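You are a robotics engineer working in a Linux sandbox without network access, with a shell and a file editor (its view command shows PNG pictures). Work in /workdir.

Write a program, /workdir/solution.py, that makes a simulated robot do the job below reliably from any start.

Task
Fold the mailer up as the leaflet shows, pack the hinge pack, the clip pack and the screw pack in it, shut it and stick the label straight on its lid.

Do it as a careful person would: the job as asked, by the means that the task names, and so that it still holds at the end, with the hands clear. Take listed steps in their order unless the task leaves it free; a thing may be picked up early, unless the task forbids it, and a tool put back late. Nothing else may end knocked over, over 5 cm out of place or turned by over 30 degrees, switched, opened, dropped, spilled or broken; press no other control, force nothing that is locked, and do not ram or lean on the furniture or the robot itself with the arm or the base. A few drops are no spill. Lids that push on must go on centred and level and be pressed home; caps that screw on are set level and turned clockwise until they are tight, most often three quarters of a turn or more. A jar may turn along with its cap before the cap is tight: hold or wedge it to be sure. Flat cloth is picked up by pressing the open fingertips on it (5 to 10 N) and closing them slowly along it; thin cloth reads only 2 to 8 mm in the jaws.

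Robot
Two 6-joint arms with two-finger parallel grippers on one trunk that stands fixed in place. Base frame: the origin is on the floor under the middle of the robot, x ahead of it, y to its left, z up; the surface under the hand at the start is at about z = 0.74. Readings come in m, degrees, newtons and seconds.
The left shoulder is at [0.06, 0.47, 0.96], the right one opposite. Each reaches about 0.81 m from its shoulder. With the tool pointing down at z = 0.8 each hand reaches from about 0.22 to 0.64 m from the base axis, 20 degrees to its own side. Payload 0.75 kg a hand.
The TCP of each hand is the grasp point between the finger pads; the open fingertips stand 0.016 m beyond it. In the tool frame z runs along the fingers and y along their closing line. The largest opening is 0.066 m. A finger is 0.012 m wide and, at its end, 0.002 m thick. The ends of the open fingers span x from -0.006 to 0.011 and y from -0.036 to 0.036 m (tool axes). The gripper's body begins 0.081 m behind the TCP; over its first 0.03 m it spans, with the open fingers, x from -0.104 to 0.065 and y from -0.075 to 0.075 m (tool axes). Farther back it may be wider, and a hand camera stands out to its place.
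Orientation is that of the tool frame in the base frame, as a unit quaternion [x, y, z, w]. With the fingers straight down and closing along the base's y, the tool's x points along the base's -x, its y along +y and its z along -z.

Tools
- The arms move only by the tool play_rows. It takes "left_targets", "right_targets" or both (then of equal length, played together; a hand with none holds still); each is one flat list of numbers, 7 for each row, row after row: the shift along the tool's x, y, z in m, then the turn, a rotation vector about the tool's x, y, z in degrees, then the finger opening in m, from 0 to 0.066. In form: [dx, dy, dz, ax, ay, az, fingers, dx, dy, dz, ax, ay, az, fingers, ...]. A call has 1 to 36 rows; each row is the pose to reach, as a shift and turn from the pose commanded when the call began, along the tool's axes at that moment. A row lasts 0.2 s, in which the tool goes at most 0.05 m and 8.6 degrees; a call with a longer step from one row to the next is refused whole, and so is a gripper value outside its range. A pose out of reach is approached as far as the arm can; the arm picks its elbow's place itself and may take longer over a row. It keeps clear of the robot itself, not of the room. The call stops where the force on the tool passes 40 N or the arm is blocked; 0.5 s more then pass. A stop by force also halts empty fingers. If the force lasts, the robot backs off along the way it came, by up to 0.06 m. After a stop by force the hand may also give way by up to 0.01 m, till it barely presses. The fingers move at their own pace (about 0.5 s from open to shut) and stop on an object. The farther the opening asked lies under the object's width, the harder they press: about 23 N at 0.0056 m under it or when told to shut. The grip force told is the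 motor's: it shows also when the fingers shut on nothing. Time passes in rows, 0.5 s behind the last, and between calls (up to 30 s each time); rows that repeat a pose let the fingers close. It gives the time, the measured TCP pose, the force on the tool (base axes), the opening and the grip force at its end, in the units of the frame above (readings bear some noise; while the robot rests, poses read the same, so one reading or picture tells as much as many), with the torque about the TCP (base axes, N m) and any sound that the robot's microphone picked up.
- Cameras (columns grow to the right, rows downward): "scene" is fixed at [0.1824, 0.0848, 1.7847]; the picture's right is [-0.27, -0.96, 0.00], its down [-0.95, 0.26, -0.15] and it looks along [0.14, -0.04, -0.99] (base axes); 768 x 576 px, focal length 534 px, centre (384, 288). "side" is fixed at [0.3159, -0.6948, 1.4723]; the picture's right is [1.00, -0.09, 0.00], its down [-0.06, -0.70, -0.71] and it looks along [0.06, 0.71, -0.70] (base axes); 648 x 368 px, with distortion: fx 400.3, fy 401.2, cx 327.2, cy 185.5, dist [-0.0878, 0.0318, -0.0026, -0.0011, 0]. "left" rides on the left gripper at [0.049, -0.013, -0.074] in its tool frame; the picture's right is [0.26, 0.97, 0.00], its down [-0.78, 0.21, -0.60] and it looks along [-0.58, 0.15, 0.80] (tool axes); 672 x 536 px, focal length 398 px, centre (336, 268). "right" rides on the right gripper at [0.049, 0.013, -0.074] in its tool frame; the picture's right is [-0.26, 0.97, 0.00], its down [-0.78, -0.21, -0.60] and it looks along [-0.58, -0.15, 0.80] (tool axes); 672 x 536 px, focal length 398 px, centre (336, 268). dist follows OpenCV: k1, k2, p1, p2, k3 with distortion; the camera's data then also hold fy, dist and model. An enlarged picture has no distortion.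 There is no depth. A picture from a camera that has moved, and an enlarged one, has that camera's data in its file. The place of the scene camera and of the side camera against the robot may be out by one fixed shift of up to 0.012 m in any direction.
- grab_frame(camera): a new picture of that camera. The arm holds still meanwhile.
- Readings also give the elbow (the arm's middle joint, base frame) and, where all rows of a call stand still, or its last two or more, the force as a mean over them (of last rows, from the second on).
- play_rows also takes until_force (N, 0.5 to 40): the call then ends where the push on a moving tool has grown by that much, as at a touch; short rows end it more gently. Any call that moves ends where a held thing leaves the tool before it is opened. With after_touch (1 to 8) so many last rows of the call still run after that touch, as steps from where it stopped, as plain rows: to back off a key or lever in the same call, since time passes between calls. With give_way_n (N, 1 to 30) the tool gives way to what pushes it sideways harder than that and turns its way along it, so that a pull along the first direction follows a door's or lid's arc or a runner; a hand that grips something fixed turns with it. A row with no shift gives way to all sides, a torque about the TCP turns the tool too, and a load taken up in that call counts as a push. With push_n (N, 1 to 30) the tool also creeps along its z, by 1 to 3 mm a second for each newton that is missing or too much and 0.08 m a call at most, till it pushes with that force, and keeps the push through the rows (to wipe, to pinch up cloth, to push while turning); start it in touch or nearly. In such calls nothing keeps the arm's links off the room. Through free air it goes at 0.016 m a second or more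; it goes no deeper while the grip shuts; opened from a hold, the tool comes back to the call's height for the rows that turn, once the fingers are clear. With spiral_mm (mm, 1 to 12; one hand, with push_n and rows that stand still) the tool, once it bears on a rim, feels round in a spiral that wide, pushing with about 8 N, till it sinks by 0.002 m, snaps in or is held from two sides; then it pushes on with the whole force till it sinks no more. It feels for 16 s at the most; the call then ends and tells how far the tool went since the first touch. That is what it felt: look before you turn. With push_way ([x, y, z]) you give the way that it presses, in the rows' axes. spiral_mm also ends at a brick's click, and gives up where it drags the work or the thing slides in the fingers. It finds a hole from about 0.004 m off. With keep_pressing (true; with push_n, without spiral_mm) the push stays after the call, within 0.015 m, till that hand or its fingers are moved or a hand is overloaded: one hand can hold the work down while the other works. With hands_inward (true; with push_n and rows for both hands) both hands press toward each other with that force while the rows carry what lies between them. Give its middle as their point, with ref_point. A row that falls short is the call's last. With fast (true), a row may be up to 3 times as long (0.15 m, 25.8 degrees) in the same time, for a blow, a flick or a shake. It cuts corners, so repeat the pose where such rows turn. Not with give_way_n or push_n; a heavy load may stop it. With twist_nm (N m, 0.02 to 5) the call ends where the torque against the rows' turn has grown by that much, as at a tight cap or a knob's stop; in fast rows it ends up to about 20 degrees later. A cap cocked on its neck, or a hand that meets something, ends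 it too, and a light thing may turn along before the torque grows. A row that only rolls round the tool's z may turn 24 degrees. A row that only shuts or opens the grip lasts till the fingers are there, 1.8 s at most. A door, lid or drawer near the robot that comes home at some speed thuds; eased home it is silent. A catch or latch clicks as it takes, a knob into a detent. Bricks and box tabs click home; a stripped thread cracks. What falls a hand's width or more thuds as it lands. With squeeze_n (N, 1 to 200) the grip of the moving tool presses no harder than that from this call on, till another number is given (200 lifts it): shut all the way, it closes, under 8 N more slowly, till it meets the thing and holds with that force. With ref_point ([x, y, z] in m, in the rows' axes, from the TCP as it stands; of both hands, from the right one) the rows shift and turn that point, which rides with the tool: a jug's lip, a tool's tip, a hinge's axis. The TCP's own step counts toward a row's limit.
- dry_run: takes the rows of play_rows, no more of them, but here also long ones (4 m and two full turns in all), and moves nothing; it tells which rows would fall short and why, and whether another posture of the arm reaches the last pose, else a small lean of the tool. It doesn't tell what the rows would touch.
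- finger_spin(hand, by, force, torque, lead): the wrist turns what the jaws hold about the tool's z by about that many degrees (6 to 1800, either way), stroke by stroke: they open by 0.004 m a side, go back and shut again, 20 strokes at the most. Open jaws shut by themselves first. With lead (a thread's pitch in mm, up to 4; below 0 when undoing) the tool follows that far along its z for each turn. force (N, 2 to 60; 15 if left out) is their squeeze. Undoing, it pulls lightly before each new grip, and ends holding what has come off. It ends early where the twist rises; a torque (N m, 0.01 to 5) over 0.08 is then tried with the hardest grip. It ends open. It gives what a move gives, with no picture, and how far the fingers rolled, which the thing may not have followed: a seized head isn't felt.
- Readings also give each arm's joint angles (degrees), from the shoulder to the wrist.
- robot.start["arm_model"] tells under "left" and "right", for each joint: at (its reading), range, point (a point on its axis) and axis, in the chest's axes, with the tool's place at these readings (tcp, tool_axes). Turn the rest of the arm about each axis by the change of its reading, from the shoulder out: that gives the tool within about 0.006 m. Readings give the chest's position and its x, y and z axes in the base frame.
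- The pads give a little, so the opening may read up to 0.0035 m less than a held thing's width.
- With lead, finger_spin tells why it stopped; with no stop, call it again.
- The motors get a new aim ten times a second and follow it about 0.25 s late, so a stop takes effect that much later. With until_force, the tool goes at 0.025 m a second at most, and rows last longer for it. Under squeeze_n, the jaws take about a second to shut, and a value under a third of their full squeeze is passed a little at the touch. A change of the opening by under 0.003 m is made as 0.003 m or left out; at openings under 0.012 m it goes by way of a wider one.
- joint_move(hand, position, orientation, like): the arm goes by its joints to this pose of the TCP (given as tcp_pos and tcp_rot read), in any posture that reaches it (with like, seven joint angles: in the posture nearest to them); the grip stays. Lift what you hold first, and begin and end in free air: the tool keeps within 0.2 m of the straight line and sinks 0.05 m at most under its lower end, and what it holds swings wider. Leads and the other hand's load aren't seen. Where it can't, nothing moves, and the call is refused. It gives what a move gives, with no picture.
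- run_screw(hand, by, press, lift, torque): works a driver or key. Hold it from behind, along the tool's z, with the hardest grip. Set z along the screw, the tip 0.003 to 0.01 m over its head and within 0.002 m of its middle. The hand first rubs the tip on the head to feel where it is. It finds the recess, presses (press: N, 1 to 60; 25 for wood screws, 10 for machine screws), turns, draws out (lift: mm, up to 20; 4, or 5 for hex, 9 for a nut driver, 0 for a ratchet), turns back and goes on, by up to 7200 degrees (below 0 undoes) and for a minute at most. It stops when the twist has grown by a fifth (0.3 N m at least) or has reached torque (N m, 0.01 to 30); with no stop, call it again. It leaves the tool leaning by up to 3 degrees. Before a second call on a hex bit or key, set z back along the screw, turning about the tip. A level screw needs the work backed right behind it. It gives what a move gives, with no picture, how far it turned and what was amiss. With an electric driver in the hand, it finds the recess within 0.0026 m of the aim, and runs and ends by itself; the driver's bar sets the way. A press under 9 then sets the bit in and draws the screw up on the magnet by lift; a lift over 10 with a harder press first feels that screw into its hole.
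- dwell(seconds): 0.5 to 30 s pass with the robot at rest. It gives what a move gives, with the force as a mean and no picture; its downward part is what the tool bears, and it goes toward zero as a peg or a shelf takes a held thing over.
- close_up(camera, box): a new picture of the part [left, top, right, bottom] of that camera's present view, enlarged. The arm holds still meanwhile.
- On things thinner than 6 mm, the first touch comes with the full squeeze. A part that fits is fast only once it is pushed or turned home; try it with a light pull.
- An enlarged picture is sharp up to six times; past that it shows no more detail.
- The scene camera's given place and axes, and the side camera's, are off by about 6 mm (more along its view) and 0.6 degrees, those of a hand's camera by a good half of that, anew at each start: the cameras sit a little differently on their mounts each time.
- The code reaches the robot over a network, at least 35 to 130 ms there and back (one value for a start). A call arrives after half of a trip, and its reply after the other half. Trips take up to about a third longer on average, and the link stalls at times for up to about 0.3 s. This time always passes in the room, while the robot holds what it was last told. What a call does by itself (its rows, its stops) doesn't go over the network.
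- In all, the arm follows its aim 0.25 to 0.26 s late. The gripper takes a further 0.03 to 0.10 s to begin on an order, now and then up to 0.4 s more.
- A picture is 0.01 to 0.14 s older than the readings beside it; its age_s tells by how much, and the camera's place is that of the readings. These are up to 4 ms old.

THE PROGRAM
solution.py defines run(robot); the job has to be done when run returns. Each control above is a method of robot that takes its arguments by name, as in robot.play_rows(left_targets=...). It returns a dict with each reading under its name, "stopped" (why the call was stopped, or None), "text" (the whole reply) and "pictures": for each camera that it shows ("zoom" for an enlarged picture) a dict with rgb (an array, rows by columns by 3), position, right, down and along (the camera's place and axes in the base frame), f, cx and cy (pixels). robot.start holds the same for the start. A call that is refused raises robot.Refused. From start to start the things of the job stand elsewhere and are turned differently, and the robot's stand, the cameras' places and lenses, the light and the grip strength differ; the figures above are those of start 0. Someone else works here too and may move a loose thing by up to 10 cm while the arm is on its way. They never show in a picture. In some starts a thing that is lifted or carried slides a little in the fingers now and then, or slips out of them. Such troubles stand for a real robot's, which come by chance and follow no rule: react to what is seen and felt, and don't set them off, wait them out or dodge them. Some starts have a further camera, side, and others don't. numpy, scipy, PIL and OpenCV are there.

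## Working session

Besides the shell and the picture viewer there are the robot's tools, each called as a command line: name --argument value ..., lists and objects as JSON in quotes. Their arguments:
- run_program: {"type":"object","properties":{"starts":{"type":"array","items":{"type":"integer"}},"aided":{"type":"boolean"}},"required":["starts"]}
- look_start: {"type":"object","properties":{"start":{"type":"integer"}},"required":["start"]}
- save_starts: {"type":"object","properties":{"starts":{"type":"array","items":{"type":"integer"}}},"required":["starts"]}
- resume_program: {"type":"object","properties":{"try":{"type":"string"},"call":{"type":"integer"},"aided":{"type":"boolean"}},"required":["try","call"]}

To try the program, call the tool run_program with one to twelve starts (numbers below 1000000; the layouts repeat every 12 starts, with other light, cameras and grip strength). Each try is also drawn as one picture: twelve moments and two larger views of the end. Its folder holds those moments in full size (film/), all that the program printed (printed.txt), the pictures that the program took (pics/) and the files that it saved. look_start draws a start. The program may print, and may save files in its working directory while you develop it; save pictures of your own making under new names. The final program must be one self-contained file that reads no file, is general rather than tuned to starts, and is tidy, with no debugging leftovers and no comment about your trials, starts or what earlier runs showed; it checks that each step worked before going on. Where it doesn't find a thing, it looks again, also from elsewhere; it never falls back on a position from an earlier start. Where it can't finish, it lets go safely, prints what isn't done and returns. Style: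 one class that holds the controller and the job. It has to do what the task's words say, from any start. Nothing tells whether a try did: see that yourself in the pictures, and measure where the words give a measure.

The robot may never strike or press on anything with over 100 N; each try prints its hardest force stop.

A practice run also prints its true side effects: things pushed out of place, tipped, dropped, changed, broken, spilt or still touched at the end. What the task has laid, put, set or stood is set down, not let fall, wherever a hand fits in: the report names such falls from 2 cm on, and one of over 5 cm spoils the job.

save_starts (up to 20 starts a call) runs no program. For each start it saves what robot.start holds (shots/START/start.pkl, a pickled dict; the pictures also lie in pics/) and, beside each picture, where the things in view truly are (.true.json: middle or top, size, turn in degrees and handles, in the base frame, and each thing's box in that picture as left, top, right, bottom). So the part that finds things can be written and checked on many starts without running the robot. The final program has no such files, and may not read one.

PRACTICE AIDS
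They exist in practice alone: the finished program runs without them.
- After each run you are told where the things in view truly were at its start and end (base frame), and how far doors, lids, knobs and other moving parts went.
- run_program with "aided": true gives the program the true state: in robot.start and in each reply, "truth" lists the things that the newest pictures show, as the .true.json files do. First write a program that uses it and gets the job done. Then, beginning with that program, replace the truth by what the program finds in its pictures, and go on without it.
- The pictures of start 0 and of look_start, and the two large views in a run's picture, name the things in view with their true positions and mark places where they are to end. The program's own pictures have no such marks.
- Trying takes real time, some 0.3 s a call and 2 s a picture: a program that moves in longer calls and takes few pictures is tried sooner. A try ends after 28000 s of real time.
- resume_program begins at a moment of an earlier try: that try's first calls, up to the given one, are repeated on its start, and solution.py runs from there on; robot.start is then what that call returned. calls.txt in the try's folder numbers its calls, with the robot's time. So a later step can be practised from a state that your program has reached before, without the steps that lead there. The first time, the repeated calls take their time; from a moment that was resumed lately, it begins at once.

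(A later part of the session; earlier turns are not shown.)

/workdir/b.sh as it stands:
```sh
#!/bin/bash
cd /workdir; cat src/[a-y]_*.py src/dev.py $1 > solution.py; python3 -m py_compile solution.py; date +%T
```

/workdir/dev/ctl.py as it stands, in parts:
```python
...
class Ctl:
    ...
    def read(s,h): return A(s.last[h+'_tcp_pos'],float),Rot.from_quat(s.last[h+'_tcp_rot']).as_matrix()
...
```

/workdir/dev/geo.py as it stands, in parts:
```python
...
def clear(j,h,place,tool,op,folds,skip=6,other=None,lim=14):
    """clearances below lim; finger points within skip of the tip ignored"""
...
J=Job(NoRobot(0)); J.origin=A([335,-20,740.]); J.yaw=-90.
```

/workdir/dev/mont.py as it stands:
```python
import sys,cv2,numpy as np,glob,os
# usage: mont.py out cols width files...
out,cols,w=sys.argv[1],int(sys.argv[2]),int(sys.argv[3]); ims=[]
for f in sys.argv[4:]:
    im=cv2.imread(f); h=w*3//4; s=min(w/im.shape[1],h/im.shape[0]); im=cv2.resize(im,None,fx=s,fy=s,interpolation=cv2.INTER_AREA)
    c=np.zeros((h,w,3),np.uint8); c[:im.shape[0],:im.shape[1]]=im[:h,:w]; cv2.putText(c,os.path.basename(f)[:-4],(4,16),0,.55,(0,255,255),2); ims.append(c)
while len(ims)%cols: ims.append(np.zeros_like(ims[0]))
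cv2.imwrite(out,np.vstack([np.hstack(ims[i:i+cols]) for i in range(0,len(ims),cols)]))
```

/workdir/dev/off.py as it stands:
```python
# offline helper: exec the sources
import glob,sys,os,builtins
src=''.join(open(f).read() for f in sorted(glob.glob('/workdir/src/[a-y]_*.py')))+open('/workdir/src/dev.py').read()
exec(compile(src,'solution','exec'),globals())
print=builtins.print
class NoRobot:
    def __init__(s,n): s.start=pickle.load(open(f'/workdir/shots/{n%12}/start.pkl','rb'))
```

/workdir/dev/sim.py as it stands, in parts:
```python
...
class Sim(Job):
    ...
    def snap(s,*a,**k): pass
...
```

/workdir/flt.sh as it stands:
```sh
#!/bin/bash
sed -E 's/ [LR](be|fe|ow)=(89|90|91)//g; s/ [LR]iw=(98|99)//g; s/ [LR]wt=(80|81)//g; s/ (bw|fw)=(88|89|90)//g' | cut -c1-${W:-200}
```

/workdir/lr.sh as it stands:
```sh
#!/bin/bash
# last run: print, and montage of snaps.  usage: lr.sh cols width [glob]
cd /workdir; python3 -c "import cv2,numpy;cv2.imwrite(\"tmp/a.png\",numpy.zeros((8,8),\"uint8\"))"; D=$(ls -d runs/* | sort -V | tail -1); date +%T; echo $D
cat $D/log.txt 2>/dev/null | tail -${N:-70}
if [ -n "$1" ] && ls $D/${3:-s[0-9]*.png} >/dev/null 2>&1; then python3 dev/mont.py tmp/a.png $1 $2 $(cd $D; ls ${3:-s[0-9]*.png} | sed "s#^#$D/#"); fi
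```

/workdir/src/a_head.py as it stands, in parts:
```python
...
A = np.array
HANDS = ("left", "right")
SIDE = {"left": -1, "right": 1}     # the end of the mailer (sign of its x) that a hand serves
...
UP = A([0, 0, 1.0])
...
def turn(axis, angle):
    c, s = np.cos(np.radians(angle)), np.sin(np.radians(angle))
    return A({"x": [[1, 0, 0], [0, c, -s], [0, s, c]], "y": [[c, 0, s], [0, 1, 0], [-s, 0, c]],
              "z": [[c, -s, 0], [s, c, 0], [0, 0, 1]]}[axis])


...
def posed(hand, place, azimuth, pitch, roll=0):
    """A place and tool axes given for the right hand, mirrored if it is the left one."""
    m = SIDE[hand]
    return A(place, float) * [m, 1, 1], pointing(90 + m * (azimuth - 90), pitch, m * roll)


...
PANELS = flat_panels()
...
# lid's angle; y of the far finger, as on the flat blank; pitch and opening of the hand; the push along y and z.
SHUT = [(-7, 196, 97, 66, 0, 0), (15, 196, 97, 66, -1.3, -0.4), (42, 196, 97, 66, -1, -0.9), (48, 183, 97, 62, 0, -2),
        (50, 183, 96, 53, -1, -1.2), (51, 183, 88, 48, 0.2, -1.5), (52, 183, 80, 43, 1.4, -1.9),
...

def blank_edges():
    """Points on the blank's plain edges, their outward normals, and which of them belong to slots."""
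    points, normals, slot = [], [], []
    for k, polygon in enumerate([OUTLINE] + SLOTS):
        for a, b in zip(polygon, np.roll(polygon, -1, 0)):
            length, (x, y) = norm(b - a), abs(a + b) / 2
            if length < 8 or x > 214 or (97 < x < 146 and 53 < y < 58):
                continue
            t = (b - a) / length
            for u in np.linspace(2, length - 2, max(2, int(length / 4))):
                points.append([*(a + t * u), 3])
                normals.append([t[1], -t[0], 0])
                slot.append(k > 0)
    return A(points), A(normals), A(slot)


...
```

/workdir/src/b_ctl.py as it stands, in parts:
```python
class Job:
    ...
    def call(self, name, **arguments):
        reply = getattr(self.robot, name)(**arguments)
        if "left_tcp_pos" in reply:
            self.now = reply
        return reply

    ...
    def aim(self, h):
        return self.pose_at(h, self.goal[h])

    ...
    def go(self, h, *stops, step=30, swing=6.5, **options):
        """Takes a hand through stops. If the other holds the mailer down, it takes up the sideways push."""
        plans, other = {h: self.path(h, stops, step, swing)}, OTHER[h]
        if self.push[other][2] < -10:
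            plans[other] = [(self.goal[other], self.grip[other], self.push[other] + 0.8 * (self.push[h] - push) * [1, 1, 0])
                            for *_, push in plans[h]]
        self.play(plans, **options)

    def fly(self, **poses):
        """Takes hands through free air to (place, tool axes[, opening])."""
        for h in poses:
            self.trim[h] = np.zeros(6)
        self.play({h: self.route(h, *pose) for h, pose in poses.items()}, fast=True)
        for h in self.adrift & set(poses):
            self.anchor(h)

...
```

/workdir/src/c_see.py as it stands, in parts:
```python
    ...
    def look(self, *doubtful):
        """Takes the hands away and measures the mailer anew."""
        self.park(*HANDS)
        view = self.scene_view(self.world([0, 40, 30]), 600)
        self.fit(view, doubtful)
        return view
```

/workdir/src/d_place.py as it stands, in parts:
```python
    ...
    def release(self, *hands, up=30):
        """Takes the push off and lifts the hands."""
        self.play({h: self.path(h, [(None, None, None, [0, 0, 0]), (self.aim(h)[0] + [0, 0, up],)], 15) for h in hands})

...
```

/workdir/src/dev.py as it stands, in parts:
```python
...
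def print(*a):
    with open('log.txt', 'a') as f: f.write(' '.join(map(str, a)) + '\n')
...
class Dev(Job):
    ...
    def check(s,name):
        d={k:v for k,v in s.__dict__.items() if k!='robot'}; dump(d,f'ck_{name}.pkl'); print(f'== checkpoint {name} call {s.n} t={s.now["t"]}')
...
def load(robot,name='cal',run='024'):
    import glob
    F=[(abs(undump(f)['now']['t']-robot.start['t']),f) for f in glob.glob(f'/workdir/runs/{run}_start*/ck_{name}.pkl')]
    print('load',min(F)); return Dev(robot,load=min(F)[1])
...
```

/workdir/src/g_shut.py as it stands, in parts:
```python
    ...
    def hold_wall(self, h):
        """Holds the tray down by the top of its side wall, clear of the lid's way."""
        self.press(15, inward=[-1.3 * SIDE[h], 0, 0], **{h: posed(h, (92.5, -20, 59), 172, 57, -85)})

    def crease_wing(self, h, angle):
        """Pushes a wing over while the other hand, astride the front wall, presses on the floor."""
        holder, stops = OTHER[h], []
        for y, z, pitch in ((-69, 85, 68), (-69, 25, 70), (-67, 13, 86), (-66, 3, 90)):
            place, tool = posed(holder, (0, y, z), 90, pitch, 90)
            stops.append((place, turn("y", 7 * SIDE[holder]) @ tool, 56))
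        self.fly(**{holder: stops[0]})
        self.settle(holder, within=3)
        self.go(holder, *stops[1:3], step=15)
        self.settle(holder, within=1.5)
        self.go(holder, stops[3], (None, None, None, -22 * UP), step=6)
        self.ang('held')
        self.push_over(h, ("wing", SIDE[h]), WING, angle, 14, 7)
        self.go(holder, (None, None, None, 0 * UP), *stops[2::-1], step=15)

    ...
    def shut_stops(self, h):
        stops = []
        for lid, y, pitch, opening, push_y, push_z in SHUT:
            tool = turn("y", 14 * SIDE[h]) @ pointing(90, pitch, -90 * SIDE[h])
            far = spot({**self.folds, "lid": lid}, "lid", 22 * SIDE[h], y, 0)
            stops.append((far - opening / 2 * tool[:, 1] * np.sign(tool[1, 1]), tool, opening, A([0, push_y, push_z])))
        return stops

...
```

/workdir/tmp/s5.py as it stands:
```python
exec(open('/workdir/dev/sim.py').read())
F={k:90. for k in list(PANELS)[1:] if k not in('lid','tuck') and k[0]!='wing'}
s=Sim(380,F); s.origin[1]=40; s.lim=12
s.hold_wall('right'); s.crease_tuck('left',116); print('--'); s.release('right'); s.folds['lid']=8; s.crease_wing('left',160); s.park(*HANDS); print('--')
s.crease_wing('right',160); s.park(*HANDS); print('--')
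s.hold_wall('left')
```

View /workdir/tmp/a.png

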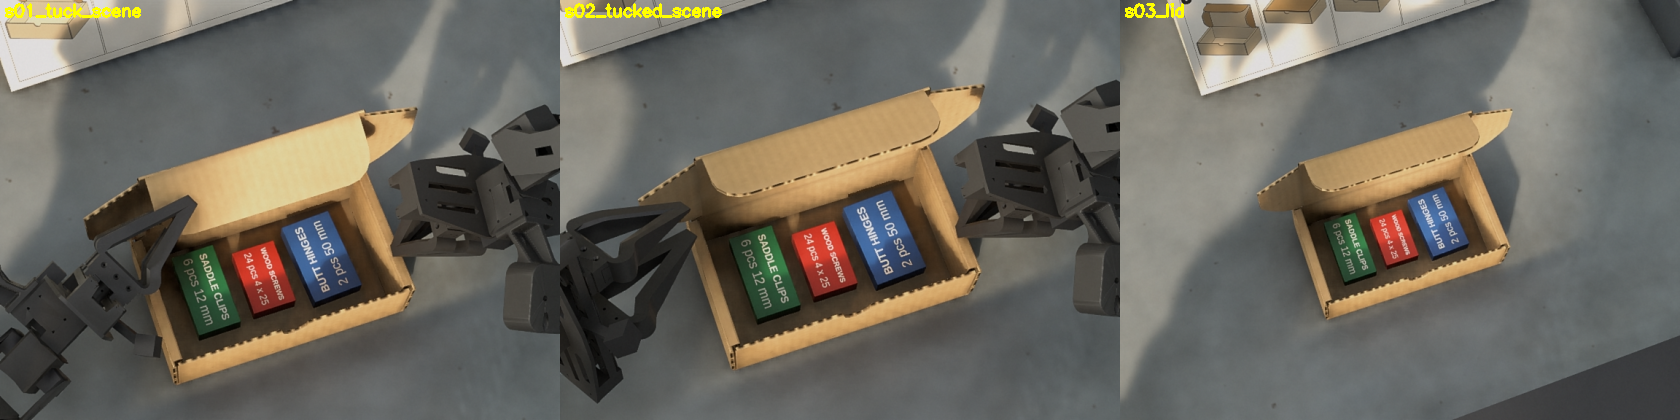

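```bash
cd /workdir && cat > tmp/h2.py <<'E'
exec(open('/workdir/dev/geo.py').read())
F={k:90. for k in list(PANELS)[1:] if k not in('lid','tuck') and k[0]!='wing'}; F.update({'lid':5,'tuck':66,('wing',-1):0,('wing',1):0})
J.origin=A([380,40,740.]); J.folds=F
for h in HANDS:
  for spin,lean in ((0,7),(15,7),(-15,7),(15,14),(-15,14),(25,10),(-25,10)):
    o=[]
    for y, z, pitch in ((-69, 85, 68), (-69, 25, 70), (-67, 13, 86), (-66, 3, 90)):
        p,t=posed(h,(0,y,z),90,pitch,90+spin); t=turn('y',lean*SIDE[h])@t
        c,q=clear(J,h,p,t,56,{**F,('wing',SIDE[h]):97},skip=0,lim=18); c.pop('table',0)
        o.append((None if q is None else q[3:].round(),{k:v[0] for k,v in c.items()}))
    print(h,spin,lean,*o)
E
python3 tmp/h2.py
```

```text
left 0 7 (None, {'REACH': -99}) (None, {'front': 3.4, 'REACH': -99}) (array([  0.,  43., 150.]), {'front': 13.4}) (array([  5.,  45., 144.]), {'front': 14.5})
left 15 7 (array([ -26.,   43., -169.]), {'joint': 6.3}) (array([ -27.,   36., -167.]), {'front': -1.4, 'stand': 16.6}) (array([  0.,  43., 165.]), {'front': 7.9, 'wingL': 17.5}) (array([  5.,  45., 159.]), {'front': 12.1, 'wingL': 13.1})
left -15 7 (array([-26.,  43., 161.]), {}) (array([-27.,  36., 163.]), {'front': 1.2}) (array([  0.,  43., 134.]), {'front': 9.9}) (array([  5.,  45., 129.]), {'front': 12.3})
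left 15 14 (array([ -28.,   33., -165.]), {}) (array([ -30.,   25., -162.]), {'front': -1.4, 'stand': 15.7}) (array([  7.,  33., 158.]), {'front': 7.5, 'wingL': 12.2}) (array([ 13.,  36., 151.]), {'front': 12.0, 'wingL': 4.3})
left -15 14 (array([-27.,  33., 164.]), {}) (array([-30.,  25., 168.]), {'front': 2.1, 'joint': 7.4}) (array([  7.,  33., 127.]), {'front': 10.0}) (array([ 13.,  36., 121.]), {'front': 12.3})
left 25 10 (array([ -27.,   38., -157.]), {}) (array([ -28.,   31., -155.]), {'front': -1.3, 'stand': 15.9}) (array([  3.,  39., 172.]), {'front': 2.2, 'joint': 2.9}) (array([  8.,  41., 166.]), {'front': 5.8, 'wingL': 11.6})
left -25 10 (array([-27.,  39., 152.]), {}) (array([-28.,  31., 155.]), {'front': -1.2}) (array([  3.,  39., 122.]), {'front': 5.9}) (array([  8.,  41., 116.]), {'front': 9.7, 'wingL': 13.8})
right 0 7 (array([-23.,  54., 174.]), {'joint': 1.0}) (array([-23.,  47., 175.]), {'front': 3.4, 'joint': 0.1}) (array([ -1.,  55., 154.]), {'front': 13.4}) (array([  4.,  57., 150.]), {'front': 14.5})
right 15 7 (array([ -23.,   54., -171.]), {'joint': 4.0}) (array([ -23.,   47., -170.]), {'front': -1.4, 'stand': 16.6, 'joint': 5.0}) (array([ -1.,  55., 169.]), {'front': 7.9, 'wingR': 17.5, 'joint': 5.7}) (array([  4.,  57., 165.]), {'front': 12.1, 'wingR': 13.1})
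right -15 7 (array([-23.,  54., 159.]), {}) (array([-23.,  47., 160.]), {'front': 1.2}) (array([ -1.,  55., 139.]), {'front': 9.9}) (array([  4.,  57., 135.]), {'front': 12.3})
right 15 14 (array([ -24.,   43., -168.]), {'joint': 7.4}) (array([ -24.,   36., -167.]), {'front': -1.4, 'stand': 15.7}) (array([  4.,  44., 165.]), {'front': 7.5, 'wingR': 12.2}) (array([  9.,  46., 160.]), {'front': 12.0, 'wingR': 4.3})
right -15 14 (array([-24.,  43., 162.]), {}) (array([-24.,  36., 163.]), {'front': 2.1}) (array([  4.,  44., 135.]), {'front': 10.0}) (array([  9.,  46., 130.]), {'front': 12.3})
right 25 10 (array([ -23.,   49., -160.]), {}) (array([ -23.,   43., -159.]), {'front': -1.3, 'stand': 15.9}) (None, {'front': 2.2, 'REACH': -99}) (array([  6.,  53., 173.]), {'front': 5.8, 'wingR': 11.6, 'joint': 1.5})
right -25 10 (array([-23.,  49., 150.]), {}) (array([-23.,  43., 151.]), {'front': -1.2}) (array([  1.,  50., 128.]), {'front': 5.9}) (array([  6.,  53., 123.]), {'front': 9.7, 'wingR': 13.8})
```

```bash
cd /workdir && sed -i 's/((-69, 85, 68), (-69, 25, 70), (-67, 13, 86), (-66, 3, 90))/((-62, 85, 72), (-61, 28, 75), (-65, 13, 86), (-66, 3, 90))/; s/posed(holder, (0, y, z), 90, pitch, 90)/posed(holder, (0, y, z), 90, pitch, 82)/' src/g_shut.py && python3 tmp/s5.py | tail -12
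cat > dev/e28.py <<'E'
def main(robot):
    j=load(robot,'tuck','069'); s=self=j
    j.trace=1; j.crease_wing('left',160); j.trace=0; j.look(); j.check('wingL')
    j.trace=1; j.crease_wing('right',160); j.trace=0; j.look(); j.check('wingR')
E
./b.sh dev/e28.py
```

```text
release:850<<module>:4 r:wingR=11.4(cam,1/6) r:outerR=11.5(f+15,1/6) r:topR=11.5(f+15,1/6) [  47.   26.  105.   42.   28. -154.]
go<crease_wing:1224<<module>:4 r:tuck=4.0(rail,2/6) [ 64.  51.  66.  -1.  55. 146.]
go<swing:936<fold:957 l:lid=10.0(f+15,26/26) [ 37.  28. 126. 145.  46. 106.] [ 62.  53.  63.   4.  57. 142.]
go<fold:962<fold:18 l:lid=10.0(f+15,1/10) [ 22.  32. 118.  97.  60. 123.] [ 62.  53.  63.   4.  57. 142.]
go<crease_wing:1229<<module>:4 r:tuck=4.0(rail,11/13) [ 68.  41.  71. -17.  55. 160.]
--
go<crease_wing:1224<<module>:5 l:tuck=4.0(rail,2/6) [ 59.  39.  90.   0.  43. 141.]
go<swing:936<fold:957 r:lid=10.0(f-15,26/26) [ 47.  33. 114. 154.  37. 105.] [ 58.  41.  88.   5.  45. 136.]
go<fold:962<fold:18 r:lid=10.0(f-15,1/10) [ 33.  36. 109. 104.  54. 127.] [ 58.  41.  88.   5.  45. 136.]
go<crease_wing:1229<<module>:5 l:tuck=4.0(rail,11/13) [ 65.  29.  95. -19.  44. 160.]
--
fly<press:837<hold_wall:1214 l:joint=3(5,9/13) [  38.   18.  118.   52.   29. -172.]
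10:22:00Traceback (most recent call last):
  File "/workdir/tmp/s5.py", line 6, in <module>
    s.hold_wall('left')
    ~~~~~~~~~~~^^^^^^^^
  File "solution", line 1214, in hold_wall
  File "solution", line 838, in press
  File "solution", line 428, in path
Trouble: the left hand cannot reach [360. 132. 818.]
```

resume_program --try "069_start4" --call 567 --aided true

```text
start 4: the program ran to its end; ended at 920 s after 37 calls; force stops 0; side effects: none; picture: runs/070_start4/film.png
truly, at the start (base frame, m): mailer middle [0.445, 0.052, 0.741], turned 132.0 degrees; hinge pack middle [0.326, 0.297, 0.748], turned 48.0 degrees; mailer inside top [0.442, 0.049, 0.743], turned 132.0 degrees; clip pack middle [0.466, 0.257, 0.748], turned -32.0 degrees; screw pack middle [0.52, 0.369, 0.748], turned -151.0 degrees; label middle [0.499, -0.4, 0.815], turned -89.0 degrees; mailer right inner wall middle [0.32, 0.191, 0.741], turned to 0.0 degrees (shut 90.0, open 0.0); mailer right wall top middle [0.34, 0.169, 0.741], turned to 0.0 degrees (shut 90.0, open 0.0); mailer lid middle [0.324, -0.056, 0.741], turned to -0.0 degrees (shut 90.0, open 0.0); mailer right outer wall middle [0.361, 0.146, 0.741], turned to -0.0 degrees (shut 90.0, open 0.0); mailer back wall middle [0.384, -0.002, 0.741], turned to -0.0 degrees (shut 90.0, open 0.0); mailer right front ear middle [0.425, 0.194, 0.741], turned to -0.0 degrees (shut 90.0, open 0.0); mailer left lid wing middle [0.395, -0.136, 0.741], turned to 0.0 degrees (shut 90.0, open 0.0); mailer tuck flap middle [0.268, -0.107, 0.741], turned to -0.0 degrees (shut 90.0, open 0.0); mailer left back ear middle [0.464, -0.09, 0.741], turned to 0.0 degrees (shut 90.0, open 0.0); mailer right lid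 wing middle [0.252, 0.023, 0.741], turned to 0.0 degrees (shut 90.0, open 0.0)
truly, at the end (base frame, m): mailer middle [0.382, 0.045, 0.741], turned -91.0 degrees; hinge pack middle [0.387, -0.003, 0.751], turned 2.0 degrees; mailer inside top [0.386, 0.045, 0.743], turned -91.0 degrees; clip pack middle [0.391, 0.097, 0.751], turned 179.0 degrees; screw pack middle [0.386, 0.049, 0.751], turned 179.0 degrees; label middle [0.499, -0.4, 0.815], turned -89.0 degrees; label feeder middle [0.539, -0.399, 0.777], turned -89.0 degrees; mailer left lid wing middle [0.421, 0.133, 0.851], turned to 86.3 degrees (shut 90.0, open 0.0); mailer left wall top middle [0.384, 0.14, 0.797], turned to 80.8 degrees (shut 90.0, open 0.0); mailer left front ear middle [0.353, 0.141, 0.768], turned to 89.5 degrees (shut 90.0, open 0.0); mailer left outer wall middle [0.384, 0.144, 0.769], turned to 89.6 degrees (shut 90.0, open 0.0); mailer left inner wall middle [0.384, 0.136, 0.771], turned to 98.4 degrees (shut 90.0, open 0.0); mailer tuck flap middle [0.419, 0.044, 0.912], turned to 65.7 degrees (shut 90.0, open 0.0); mailer right lid wing middle [0.417, -0.043, 0.851], turned to 89.3 degrees (shut 90.0, open 0.0); mailer right wall top middle [0.38, -0.05, 0.797], turned to 82.0 degrees (shut 90.0, open 0.0); mailer lid middle [0.439, 0.044, 0.849], turned to -1.4 degrees (shut 90.0, open 0.0)
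truly, parts that move: mailer right inner wall turns from 90 (shut) to 0 (open) degrees: 0 at the start, 0 to 98.7 on the way, 97.2 at the end; mailer right wall top turns from 90 (shut) to 0 (open) degrees: 0 at the start, 0 to 82 on the way, 82 at the end; mailer lid turns from 90 (shut) to 0 (open) degrees: -0 at the start, -5.3 to -0 on the way, -1.4 at the end; mailer right outer wall turns from 90 (shut) to 0 (open) degrees: -0 at the start, -0 to 90 on the way, 89.5 at the end; mailer back wall turns from 90 (shut) to 0 (open) degrees: -0 at the start, -0 to 89.5 on the way, 89.1 at the end; mailer right front ear turns from 90 (shut) to 0 (open) degrees: -0 at the start, -0 to -0 on the way, -0 at the end; mailer left lid wing turns from 90 (shut) to 0 (open) degrees: 0 at the start, 0 to 155.4 on the way, 86.3 at the end; mailer tuck flap turns from 90 (shut) to 0 (open) degrees: -0 at the start, -0 to 114.5 on the way, 65.7 at the end
```

```bash
cd /workdir && N=90 ./lr.sh 3 560 | ./flt.sh
```

```text
10:25:27
runs/070_start4
load (0.10000000000002274, '/workdir/runs/069_start4/ck_tuck.pkl')
   569 t=830.6 r p=[  1.6 -64.7  12.3] e=[ 1.6  0.3 -0.7] F=[0. 0. 0.] op=55
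   570 t=831.3 r p=[ -0.5 -64.5  12.7] e=[-0.5  0.5 -0.3] F=[0. 0. 0.] op=55
   571 t=833.5 r p=[  1.6 -65.1   0.3] e=[ 1.6  0.9 -2.7] F=[  0.   0. -22.] op=55
  ## held box [-5.  2.  1.] 1 tilt 0  Riw=97 Rwt=82 tuckflap=66
   574 t=838.6 l p=[-124.2   67.2  106.9] e=[ 0.3 -1.  -0.5] F=[0. 0. 0.] op=0 | r p=[  1.7 -65.1   0.3] e=[ 1.7  0.9 -2.7] F=[  0.   0. -22.] op=55
   575 t=844.0 l p=[-57.9  44.5 109.2] e=[-1.4  4.3  1.5] F=[ 0.6  1.7 -0. ] op=0 | r p=[  1.5 -65.2   0.4] e=[ 1.5  0.8 -2.6] F=[ -0.5  -1.4 -22. ] op=56
  more -3.0 -1.3
   576 t=845.0 l p=[-57.7  43.2 108.7] e=[-1.2  2.9  1.1] F=[-0.   0.6 -0. ] op=0 | r p=[  1.7 -65.2   0.4] e=[ 1.7  0.8 -2.6] F=[  0.   -0.5 -22. ] op=56
  more -1.9 -2.1
   577 t=845.9 l p=[-57.3  41.  107.4] e=[-0.8  0.8 -0.3] F=[-0.4 -0.1  0. ] op=0 | r p=[  1.9 -65.    0.3] e=[ 1.9  1.  -2.7] F=[  0.3   0.1 -22. ] op=55
held t=855.5 l p=[-57.5  39.7 107.7] err=[-1.1 -0.5  0. ] rot=[0.1 0.3 0.1] op=0.0
  ##  box [-5.  2.  1.] 1 tilt 0  Llidwing=148 lid=-5 Riw=97 Rwt=82 tuckflap=66
   580 t=858.1 l p=[-93.   19.6 105.9] e=[-0.3 -1.8 -1.9] F=[0. 0. 0.] op=0 | r p=[  1.9 -65.    0.3] e=[ 1.9  1.  -2.7] F=[  0.  -0. -22.] op=55
   581 t=859.5 l p=[-157.6   23.   133.8] e=[ 0.   0.8 -0.3] F=[0. 0. 0.] op=0 | r p=[  1.9 -65.    0.2] e=[ 1.9  1.  -2.8] F=[  0.  -0. -22.] op=55
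   582 t=862.7 r p=[ -0.6 -60.9  85. ] e=[-0.6  1.1  0. ] F=[0. 0. 0.] op=55
  ## look box [-5.  2.  1.] 1 tilt 0  Llidwing=86 lid=-1 Riw=97 Rwt=82 tuckflap=66
     fit 0.745 [379.2  40.7] -91.9 front=91 back=89 tuck=70(66) frontEL=89(90) frontER=90 backEL=89 backER=90 wingL=96(86) outerL=90(90) outerR=90(90) topL=90(81) topR=90(82) innerL=90(98) innerR=90(9
== checkpoint wingL call 585 t=869.7
   587 t=878.6 l p=[ -1.1 -66.   10.5] e=[-1.1 -1.  -2.5] F=[0. 0. 0.] op=56
   588 t=879.4 l p=[ -0.1 -66.2  12.5] e=[-0.1 -1.2 -0.5] F=[0. 0. 0.] op=56
   589 t=881.5 l p=[ -1.6 -67.2   2.3] e=[-1.6 -1.2 -0.7] F=[  0.   0. -22.] op=55
  ## held box [-5.  2.  1.] 1 tilt 0  lid=-1 Riw=97 Rwt=82
   592 t=886.6 l p=[ -1.6 -67.2   2.3] e=[-1.6 -1.2 -0.7] F=[  0.   0. -22.] op=55 | r p=[119.5  75.8 105.8] e=[-1.1 -1.3 -1.4] F=[0. 0. 0.] op=0
   593 t=892.4 l p=[ -1.5 -67.4   2.5] e=[-1.5 -1.4 -0.5] F=[  0.5  -1.4 -22. ] op=56 | r p=[ 59.6  44.3 106.8] e=[ 3.2  3.7 -0.9] F=[-0.6  1.7 -0. ] op=0
  more -1.6 -0.6
   594 t=893.3 l p=[ -1.5 -67.3   2.5] e=[-1.5 -1.3 -0.5] F=[  0.3  -0.9 -22. ] op=56 | r p=[ 59.   44.1 106.9] e=[ 2.5  3.4 -0.8] F=[-0.3  1.2 -0. ] op=0
  more -1.7 -1.2
   595 t=894.3 l p=[ -1.6 -67.2   2.4] e=[-1.6 -1.2 -0.6] F=[ -0.   -0.5 -22. ] op=56 | r p=[ 58.2  43.6 106. ] e=[ 1.8  2.9 -1.7] F=[ 0.   0.6 -0. ] op=0
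  more -1.7 -1.9
   596 t=895.3 l p=[ -1.7 -67.2   2.4] e=[-1.7 -1.2 -0.6] F=[ -0.3  -0.1 -22. ] op=55 | r p=[ 57.6  41.1 104.1] e=[ 1.2  0.5 -3.6] F=[ 0.3  0.1 -0. ] op=0
held t=904.8 r p=[ 56.4  41.2 104.5] err=[-0.   0.5 -3.2] rot=[-0.  -0.4 -0.1] op=0.0
  ##  box [-5.  3.  1.] 1 tilt 0  lid=-5 Riw=97 Rlidwing=151 Rwt=82 tuckflap=66
   599 t=907.5 l p=[ -1.6 -66.9   2.5] e=[-1.6 -0.9 -0.5] F=[  0.  -0. -22.] op=55 | r p=[ 93.6  22.3 106.6] e=[ 0.9  0.4 -1.4] F=[0. 0. 0.] op=0
   600 t=908.9 l p=[ -1.6 -66.9   2.5] e=[-1.6 -0.9 -0.5] F=[  0.  -0. -22.] op=55 | r p=[158.4  23.7 133.9] e=[ 0.8  1.1 -0.3] F=[0. 0. 0.] op=0
   601 t=912.0 l p=[ -0.5 -61.8  85.4] e=[-0.5  0.2  0.4] F=[0. 0. 0.] op=56
  ## look box [-5.  2.  1.] 1 tilt 0  Llidwing=86 lid=-1 Rlidwing=89 Rwt=82 tuckflap=66
     fit 0.741 [379.8  40.1] -91.9 front=91 back=88 tuck=70(66) frontEL=89(90) frontER=90 backEL=89 backER=90 wingL=96(86) wingR=96(89) outerL=90(90) outerR=90 topL=90(81) topR=90(82) innerL=90(98) in
== checkpoint wingR call 604 t=919.5
```

View /workdir/tmp/a.png

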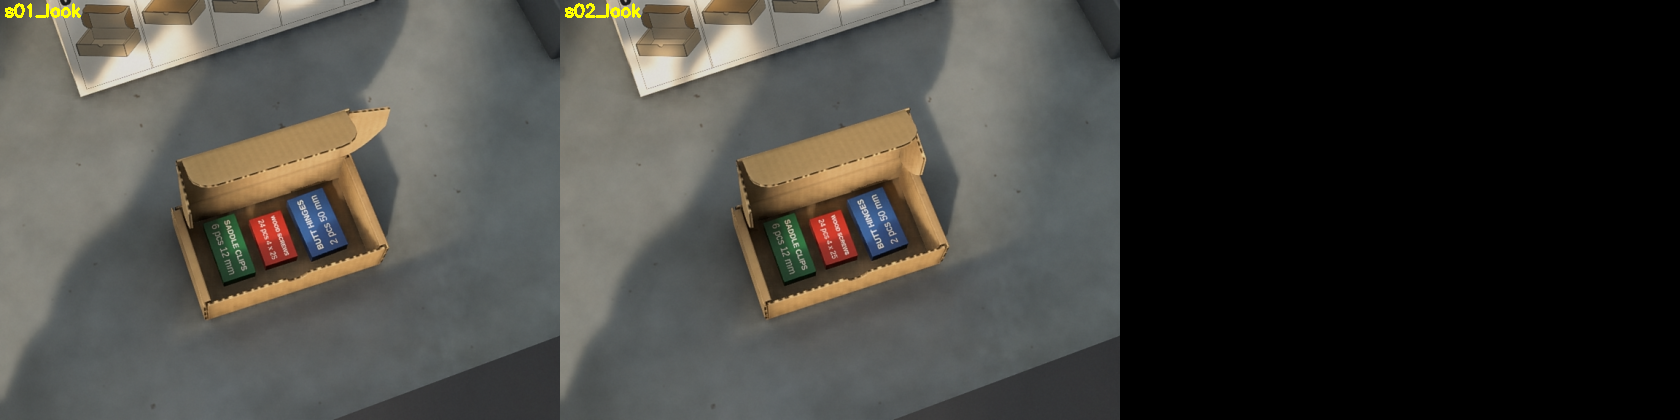

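```bash
cd /workdir && cat > dev/e30.py <<'E'
def main(robot):
    j=load(robot,'wingR','070'); s=self=j; h='left'
    j.hold_wall('right'); j.trace=1
    stops = self.shut_stops(h)
    self.fly(**{h: (stops[0][0] + 55 * UP, *stops[0][1:3])})
    self.go(h, stops[0], step=20)
    for k,stop in enumerate(stops[1:]):
        self.go(h, stop, step=6, squeeze_n=12)
        if k in (2,6,8,11): j.snap('k%d'%k,cams=('side',),at=(0,0,80),size=300)
        else: self.ang('k%d'%k)
    self.call("dwell", seconds=8)
    self.snap('shut')
    self.release(h, up=50); j.ang('let go')
    j.trace=0; j.release('right',up=50); j.folds.update(lid=90,tuck=88)
    j.look(); j.snap('end',cams=('side',)); j.check('shut')
E
./b.sh dev/e30.py
```

```text
10:25:41
```

resume_program --try "070_start4" --call 604 --aided true

```text
start 4: the program ran to its end; ended at 948 s after 32 calls; force stops 1, the hardest at 44 N; side effects: pk mailer lid is still touched; pk mailer flap is still touched; pk mailer right roll is still touched; picture: runs/071_start4/film.png
truly, at the start (base frame, m): mailer middle [0.445, 0.052, 0.741], turned 132.0 degrees; hinge pack middle [0.326, 0.297, 0.748], turned 48.0 degrees; mailer inside top [0.442, 0.049, 0.743], turned 132.0 degrees; clip pack middle [0.466, 0.257, 0.748], turned -32.0 degrees; screw pack middle [0.52, 0.369, 0.748], turned -151.0 degrees; label middle [0.499, -0.4, 0.815], turned -89.0 degrees; mailer right inner wall middle [0.32, 0.191, 0.741], turned to 0.0 degrees (shut 90.0, open 0.0); mailer right wall top middle [0.34, 0.169, 0.741], turned to 0.0 degrees (shut 90.0, open 0.0); mailer lid middle [0.324, -0.056, 0.741], turned to -0.0 degrees (shut 90.0, open 0.0); mailer right outer wall middle [0.361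, 0.146, 0.741], turned to -0.0 degrees (shut 90.0, open 0.0); mailer back wall middle [0.384, -0.002, 0.741], turned to -0.0 degrees (shut 90.0, open 0.0); mailer right front ear middle [0.425, 0.194, 0.741], turned to -0.0 degrees (shut 90.0, open 0.0); mailer left lid wing middle [0.395, -0.136, 0.741], turned to 0.0 degrees (shut 90.0, open 0.0); mailer tuck flap middle [0.268, -0.107, 0.741], turned to -0.0 degrees (shut 90.0, open 0.0); mailer left back ear middle [0.464, -0.09, 0.741], turned to 0.0 degrees (shut 90.0, open 0.0); mailer right lid wing middle [0.252, 0.023, 0.741], turned to 0.0 degrees (shut 90.0, open 0.0)
truly, at the end (base frame, m): mailer middle [0.38, 0.045, 0.741], turned -90.0 degrees; hinge pack middle [0.385, -0.003, 0.751], turned 3.0 degrees; clip pack middle [0.388, 0.097, 0.751], turned -180.0 degrees; screw pack middle [0.383, 0.048, 0.751], turned 180.0 degrees; label middle [0.499, -0.4, 0.815], turned -89.0 degrees; mailer tuck flap middle [0.345, 0.045, 0.854], turned to 94.7 degrees (shut 90.0, open 0.0); mailer right wall top middle [0.379, -0.05, 0.797], turned to 82.3 degrees (shut 90.0, open 0.0); mailer right lid wing middle [0.382, -0.043, 0.821], turned to 89.2 degrees (shut 90.0, open 0.0); mailer lid middle [0.397, 0.045, 0.834], turned to 43.4 degrees (shut 90.0, open 0.0); mailer right outer wall middle [0.379, -0.053, 0.769], turned to 90.4 degrees (shut 90.0, open 0.0); mailer right inner wall middle [0.379, -0.046, 0.77], turned to 96.9 degrees (shut 90.0, open 0.0); mailer left lid wing middle [0.383, 0.133, 0.821], turned to 87.2 degrees (shut 90.0, open 0.0); mailer left wall top middle [0.381, 0.14, 0.797], turned to 80.8 degrees (shut 90.0, open 0.0); mailer front wall middle [0.326, 0.045, 0.769], turned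 to 89.5 degrees (shut 90.0, open 0.0); mailer left inner wall middle [0.381, 0.136, 0.771], turned to 98.4 degrees (shut 90.0, open 0.0); mailer left outer wall middle [0.381, 0.143, 0.769], turned to 89.6 degrees (shut 90.0, open 0.0)
truly, parts that move: mailer right inner wall turns from 90 (shut) to 0 (open) degrees: 0 at the start, 0 to 97.2 on the way, 96.9 at the end; mailer right wall top turns from 90 (shut) to 0 (open) degrees: 0 at the start, 0 to 82.3 on the way, 82.3 at the end; mailer lid turns from 90 (shut) to 0 (open) degrees: -0 at the start, -5.3 to 60.5 on the way, 43.4 at the end; mailer right outer wall turns from 90 (shut) to 0 (open) degrees: -0 at the start, -0 to 90.4 on the way, 90.4 at the end; mailer back wall turns from 90 (shut) to 0 (open) degrees: -0 at the start, -0 to 91.4 on the way, 90.3 at the end; mailer right front ear turns from 90 (shut) to 0 (open) degrees: -0 at the start, -0 to -0 on the way, -0 at the end; mailer left lid wing turns from 90 (shut) to 0 (open) degrees: 0 at the start, 0 to 155.4 on the way, 87.2 at the end; mailer tuck flap turns from 90 (shut) to 0 (open) degrees: -0 at the start, -0 to 128.8 on the way, 94.7 at the end
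```

```bash
cd /workdir && N=90 ./lr.sh 4 460 | ./flt.sh
```

```text
10:29:15
runs/071_start4
load (0.10000000000002274, '/workdir/runs/070_start4/ck_wingR.pkl')
   613 t=931.0 l p=[-20.1  34.  145.8] e=[ 2.8 -3.7 -0.3] F=[0. 0. 0.] op=66 | r p=[ 94.7 -20.2  56.6] e=[ 2.2 -0.2 -2.4] F=[ -1.3   0.  -15. ] op=0
   614 t=932.8 l p=[-20.9   2.7 145. ] e=[ 2.1 -1.8 -0.5] F=[ 0.  -1.3 -0.4] op=66 | r p=[ 95.2 -20.3  56.6] e=[ 2.7 -0.3 -2.4] F=[ -1.3   1.  -15. ] op=0
  ## k0 box [-5.  1.  2.] 1 tilt 0  bw=91 Llidwing=86 lid=11 Riw=97 Rlidwing=89 Rwt=82 tuckflap=66
   616 t=934.8 l p=[-21.5 -31.6 130.6] e=[1.5 0.5 2.8] F=[ 0.  -1.  -0.9] op=66 | r p=[ 94.9 -20.5  56.5] e=[ 2.4 -0.5 -2.5] F=[ -1.3   0.8 -15. ] op=0
  ## k1 box [-5.  0.  1.] 2 tilt 0  bw=91 Llidwing=86 lid=35 Riw=97 Rlidwing=89 Rwt=82 tuckflap=66
   618 t=936.0 l p=[-21.3 -30.1 113.3] e=[ 1.6 -2.6  0.9] F=[ 0.  0. -2.] op=62 | r p=[ 94.9 -20.4  56.5] e=[ 2.4 -0.4 -2.5] F=[ -1.3   0.  -15. ] op=0
  ## k2 box [-6. -1.  1.] 2 tilt 0  Llidwing=87 lid=43 Riw=97 Rlidwing=89 Rwt=82 tuckflap=72
   620 t=937.5 l p=[-21.1 -28.1 109. ] e=[ 1.6 -3.2 -0.5] F=[ 0.  -1.  -1.2] op=52 | r p=[ 95.  -20.4  56.6] e=[ 2.5 -0.4 -2.4] F=[ -1.3   0.8 -15. ] op=0
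  ## k3 box [-6. -1.  1.] 2 tilt 0  bw=91 Llidwing=88 lid=46 Riw=97 Rlidwing=89 Rwt=82 tuckflap=78
   622 t=938.6 l p=[-21.1 -26.2 106.6] e=[ 0.7 -2.8  1.5] F=[ 0.   0.2 -1.5] op=48 | r p=[ 94.9 -20.5  56.6] e=[ 2.4 -0.5 -2.4] F=[ -1.3  -0.2 -15. ] op=0
  ## k4 box [-6. -1.  1.] 2 tilt 0  bw=91 Llidwing=88 lid=48 Riw=97 Rlidwing=89 Rwt=82 tuckflap=88
   624 t=939.6 l p=[-22.  -20.5 103.3] e=[-0.9  0.9  2. ] F=[ 0.   1.4 -1.9] op=44 | r p=[ 94.5 -20.5  56.5] e=[ 2.  -0.5 -2.5] F=[ -1.3  -1.1 -15. ] op=0
  ## k5 box [-6. -1.  1.] 2 tilt 0  bw=91 Llidwing=88 lid=49 Riw=97 Rlidwing=89 Rwt=82 tuckflap=108
   626 t=940.7 l p=[-22.  -16.1  99.8] e=[-1.5  1.8  2. ] F=[ 0.   2.2 -2.4] op=37 | r p=[ 95.2 -20.8  56.6] e=[ 2.7 -0.8 -2.4] F=[ -1.3  -1.8 -15. ] op=0
  ## k6 box [-5.  0.  1.] 2 tilt 0  Llidwing=88 lid=49 Riw=97 Rlidwing=89 Rwt=82 tuckflap=122
   628 t=942.2 l p=[-22.4 -16.2  91.2] e=[-2.4  6.2  2.7] F=[ 0.   2.5 -2.1] op=35 | r p=[ 95.1 -20.9  56.6] e=[ 2.6 -0.9 -2.4] F=[ -1.3  -2.  -15. ] op=0
  ## k7 box [-5.  0.  1.] 2 tilt 0  Llidwing=88 lid=52 Riw=97 Rlidwing=89 Rwt=82 tuckflap=128
   630 t=943.2 l p=[-21.9 -19.9  80.7] e=[-2.4  6.3  3.1] F=[ 0.   2.8 -1.8] op=36 | r p=[ 95.2 -20.9  56.6] e=[ 2.7 -0.9 -2.4] F=[ -1.3  -2.2 -15. ] op=0
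  ## k8 box [-5.  0.  1.] 2 tilt 0  Llidwing=88 lid=60 Riw=97 Rlidwing=89 Rwt=82 tuckflap=129
   632 t=945.0 l p=[-23.2 -24.5  86.5] e=[-3.8 15.4 12.9] F=[ 0.  -0.5 -2. ] op=63 | r p=[ 95.5 -21.   56.7] e=[ 3.  -1.  -2.3] F=[ -1.3   0.4 -15. ] op=0
  ## k9 box [-5.  0.  1.] 2 tilt 0  bw=91 Llidwing=88 lid=48 Riw=97 Rlidwing=89 Rwt=82 tuckflap=95
   634 t=946.5 l p=[-22.  -25.6  88.9] e=[-1.8 20.8 22.7] F=[ 0.  -0.3 -3. ] op=66 | r p=[ 95.8 -20.7  56.5] e=[ 3.3 -0.7 -2.5] F=[ -1.3   0.2 -15. ] op=0
  ## k10 box [-5.  0.  1.] 2 tilt 0  bw=91 Llidwing=88 lid=47 Riw=97 Rlidwing=89 Rwt=82 tuckflap=89
STOP 636 stopped in row 3 (left hand): the force on the tool passed its limit at 44 N (the readings are from after the stop); the commanded pose is now the measured one
   636 t=948.1 l p=[-21.9 -20.   93.1] e=[0. 0. 0.] F=[0. 0. 0.] op=63 | r p=[ 94.2 -21.   57.3] e=[0. 0. 0.] F=[0. 0. 0.] op=0
Traceback (most recent call last):
  File "solution.py", line 1336, in run
    try: main(robot)
         ~~~~^^^^^^^
  File "solution.py", line 1374, in main
    self.go(h, stop, step=6, squeeze_n=12)
    ~~~~~~~^^^^^^^^^^^^^^^^^^^^^^^^^^^^^^^
  File "solution.py", line 511, in go
    self.play(plans, **options)
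    ~~~~~~~~~^^^^^^^^^^^^^^^^^^
  File "solution.py", line 1309, in play
    try: super().play(plans,*a,**k)
         ~~~~~~~~~~~~^^^^^^^^^^^^^^
  File "solution.py", line 503, in play
    raise Trouble(reply["stopped"] or "a hand fell short of its way")
<run_path>.Trouble: stopped in row 3 (left hand): the force on the tool passed its limit at 44 N (the readings are from after the stop); the commanded pose is now the measured one
```

View /workdir/tmp/a.png

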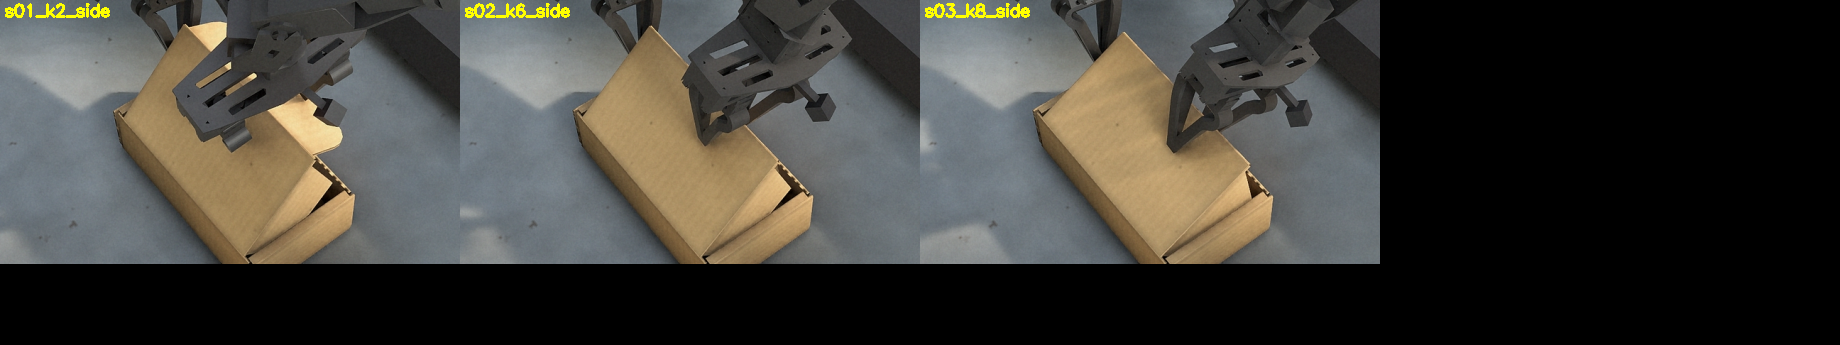

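```bash
cd /workdir && ls runs/071_start4/film; tail -12 runs/071_start4/calls.txt | cut -c1-400
```

```text
00_822s.png
01_870s.png
02_920s.png
03_920s.png
04_933s.png
05_935s.png
06_939s.png
07_940s.png
08_942s.png
09_945s.png
10_947s.png
11_948s.png
625 939.7 s grab_frame
626 940.7 s play_rows
627 940.7 s close_up
628 942.2 s play_rows
629 942.3 s grab_frame
630 943.2 s play_rows
631 943.3 s close_up
632 945.0 s play_rows
633 945.1 s grab_frame
634 946.5 s play_rows
635 946.8 s grab_frame
636 948.1 s play_rows
```

View /workdir/runs/071_start4/film.png

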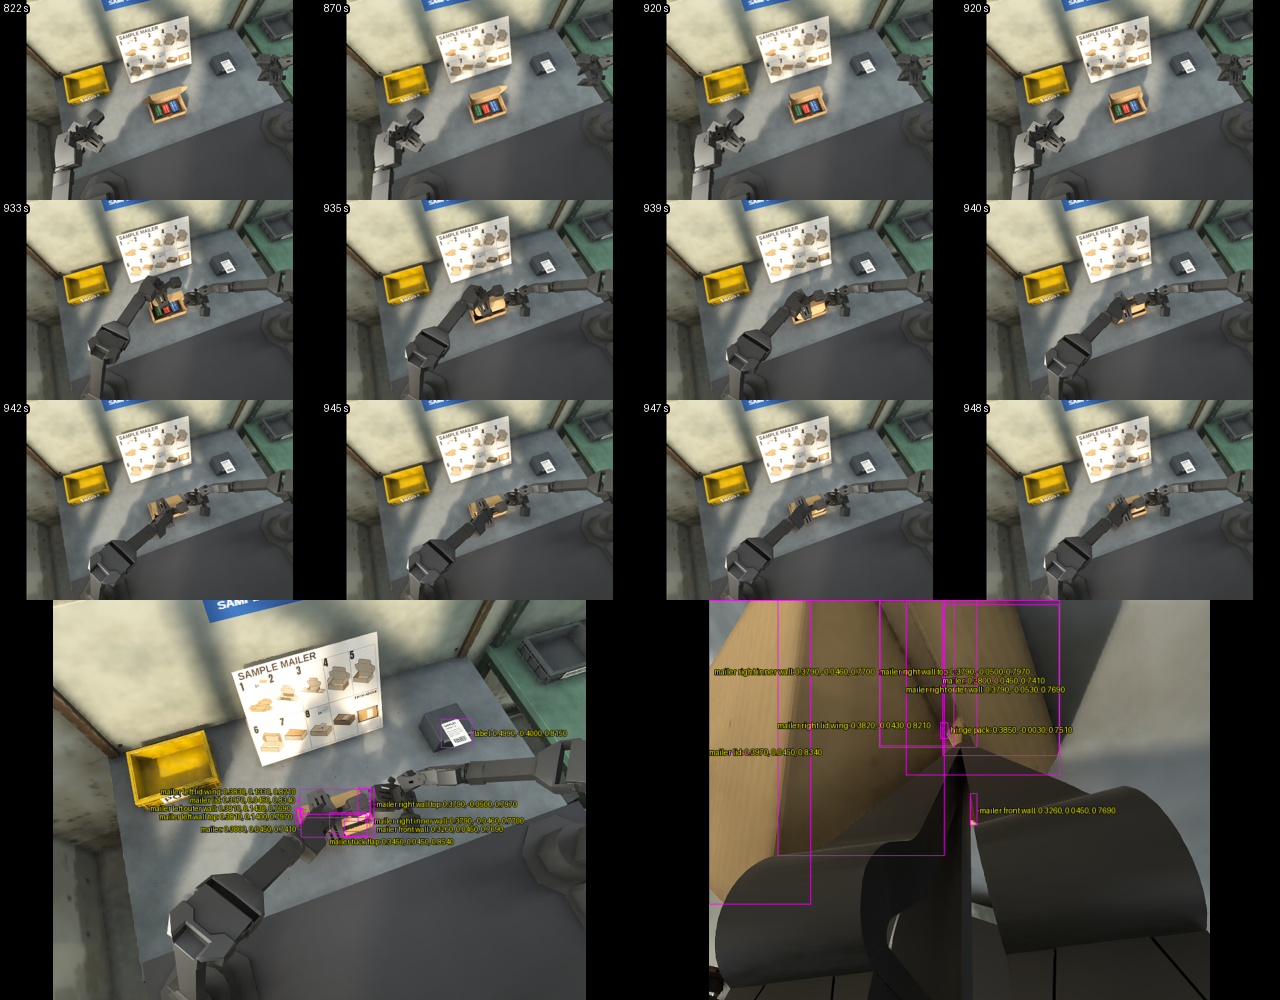

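```bash
cd /workdir && python3 - <<'E'
p='src/a_head.py'; s=open(p).read()
a=s.index('SHUT = ['); b=s.index('def blank_edges')
s=s[:a]+'''SHUT = [(-7, 196, 97, 66, 0, 0), (15, 196, 97, 66, -1.3, -0.4), (38, 196, 97, 66, -1.1, -1.1), (48, 183, 97, 62, -0.4, -2),
        (51, 181, 92, 54, 0, -2), (53, 179, 80, 48, 0.3, -2.5), (54, 178, 68, 43, 0.5, -3), (60, 178, 63, 43, 0.5, -3),
        (66, 177, 60, 42, 0.5, -4), (72, 177, 69, 39, 0.3, -6), (78, 177, 80, 37, 0, -7), (80, 177, 82, 58, 0, -4),
        (90, 177, 82, 58, 0, -8)]


'''+s[b:]
open(p,'w').write(s)
E
cat > dev/e30.py <<'E'
def main(robot):
    j=load(robot,'wingR','070'); s=self=j; h='left'
    j.hold_wall('right'); j.trace=1
    stops = self.shut_stops(h)
    self.fly(**{h: (stops[0][0] + 55 * UP, *stops[0][1:3])})
    self.go(h, stops[0], step=20)
    for k,stop in enumerate(stops[1:]):
        self.go(h, stop, step=6, squeeze_n=20)
        if k in (5,7,9,11): j.snap('k%d'%k,cams=('left',),at=(0,0,80),size=300)
        else: self.ang('k%d'%k)
        if k==1:
            p=j.aim('right')[0]; j.go('right',(None,None,None,0*UP),(p+[2,0,8],),(p+[60,-10,30],),step=15)
    self.call("dwell", seconds=8)
    self.snap('shut')
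    self.release(h, up=50); j.ang('let go')
    j.trace=0; j.folds.update(lid=90,tuck=88)
    j.look(); j.snap('end',cams=('side',)); j.check('shut')
E
./b.sh dev/e30.py
```

```text
10:31:04
```

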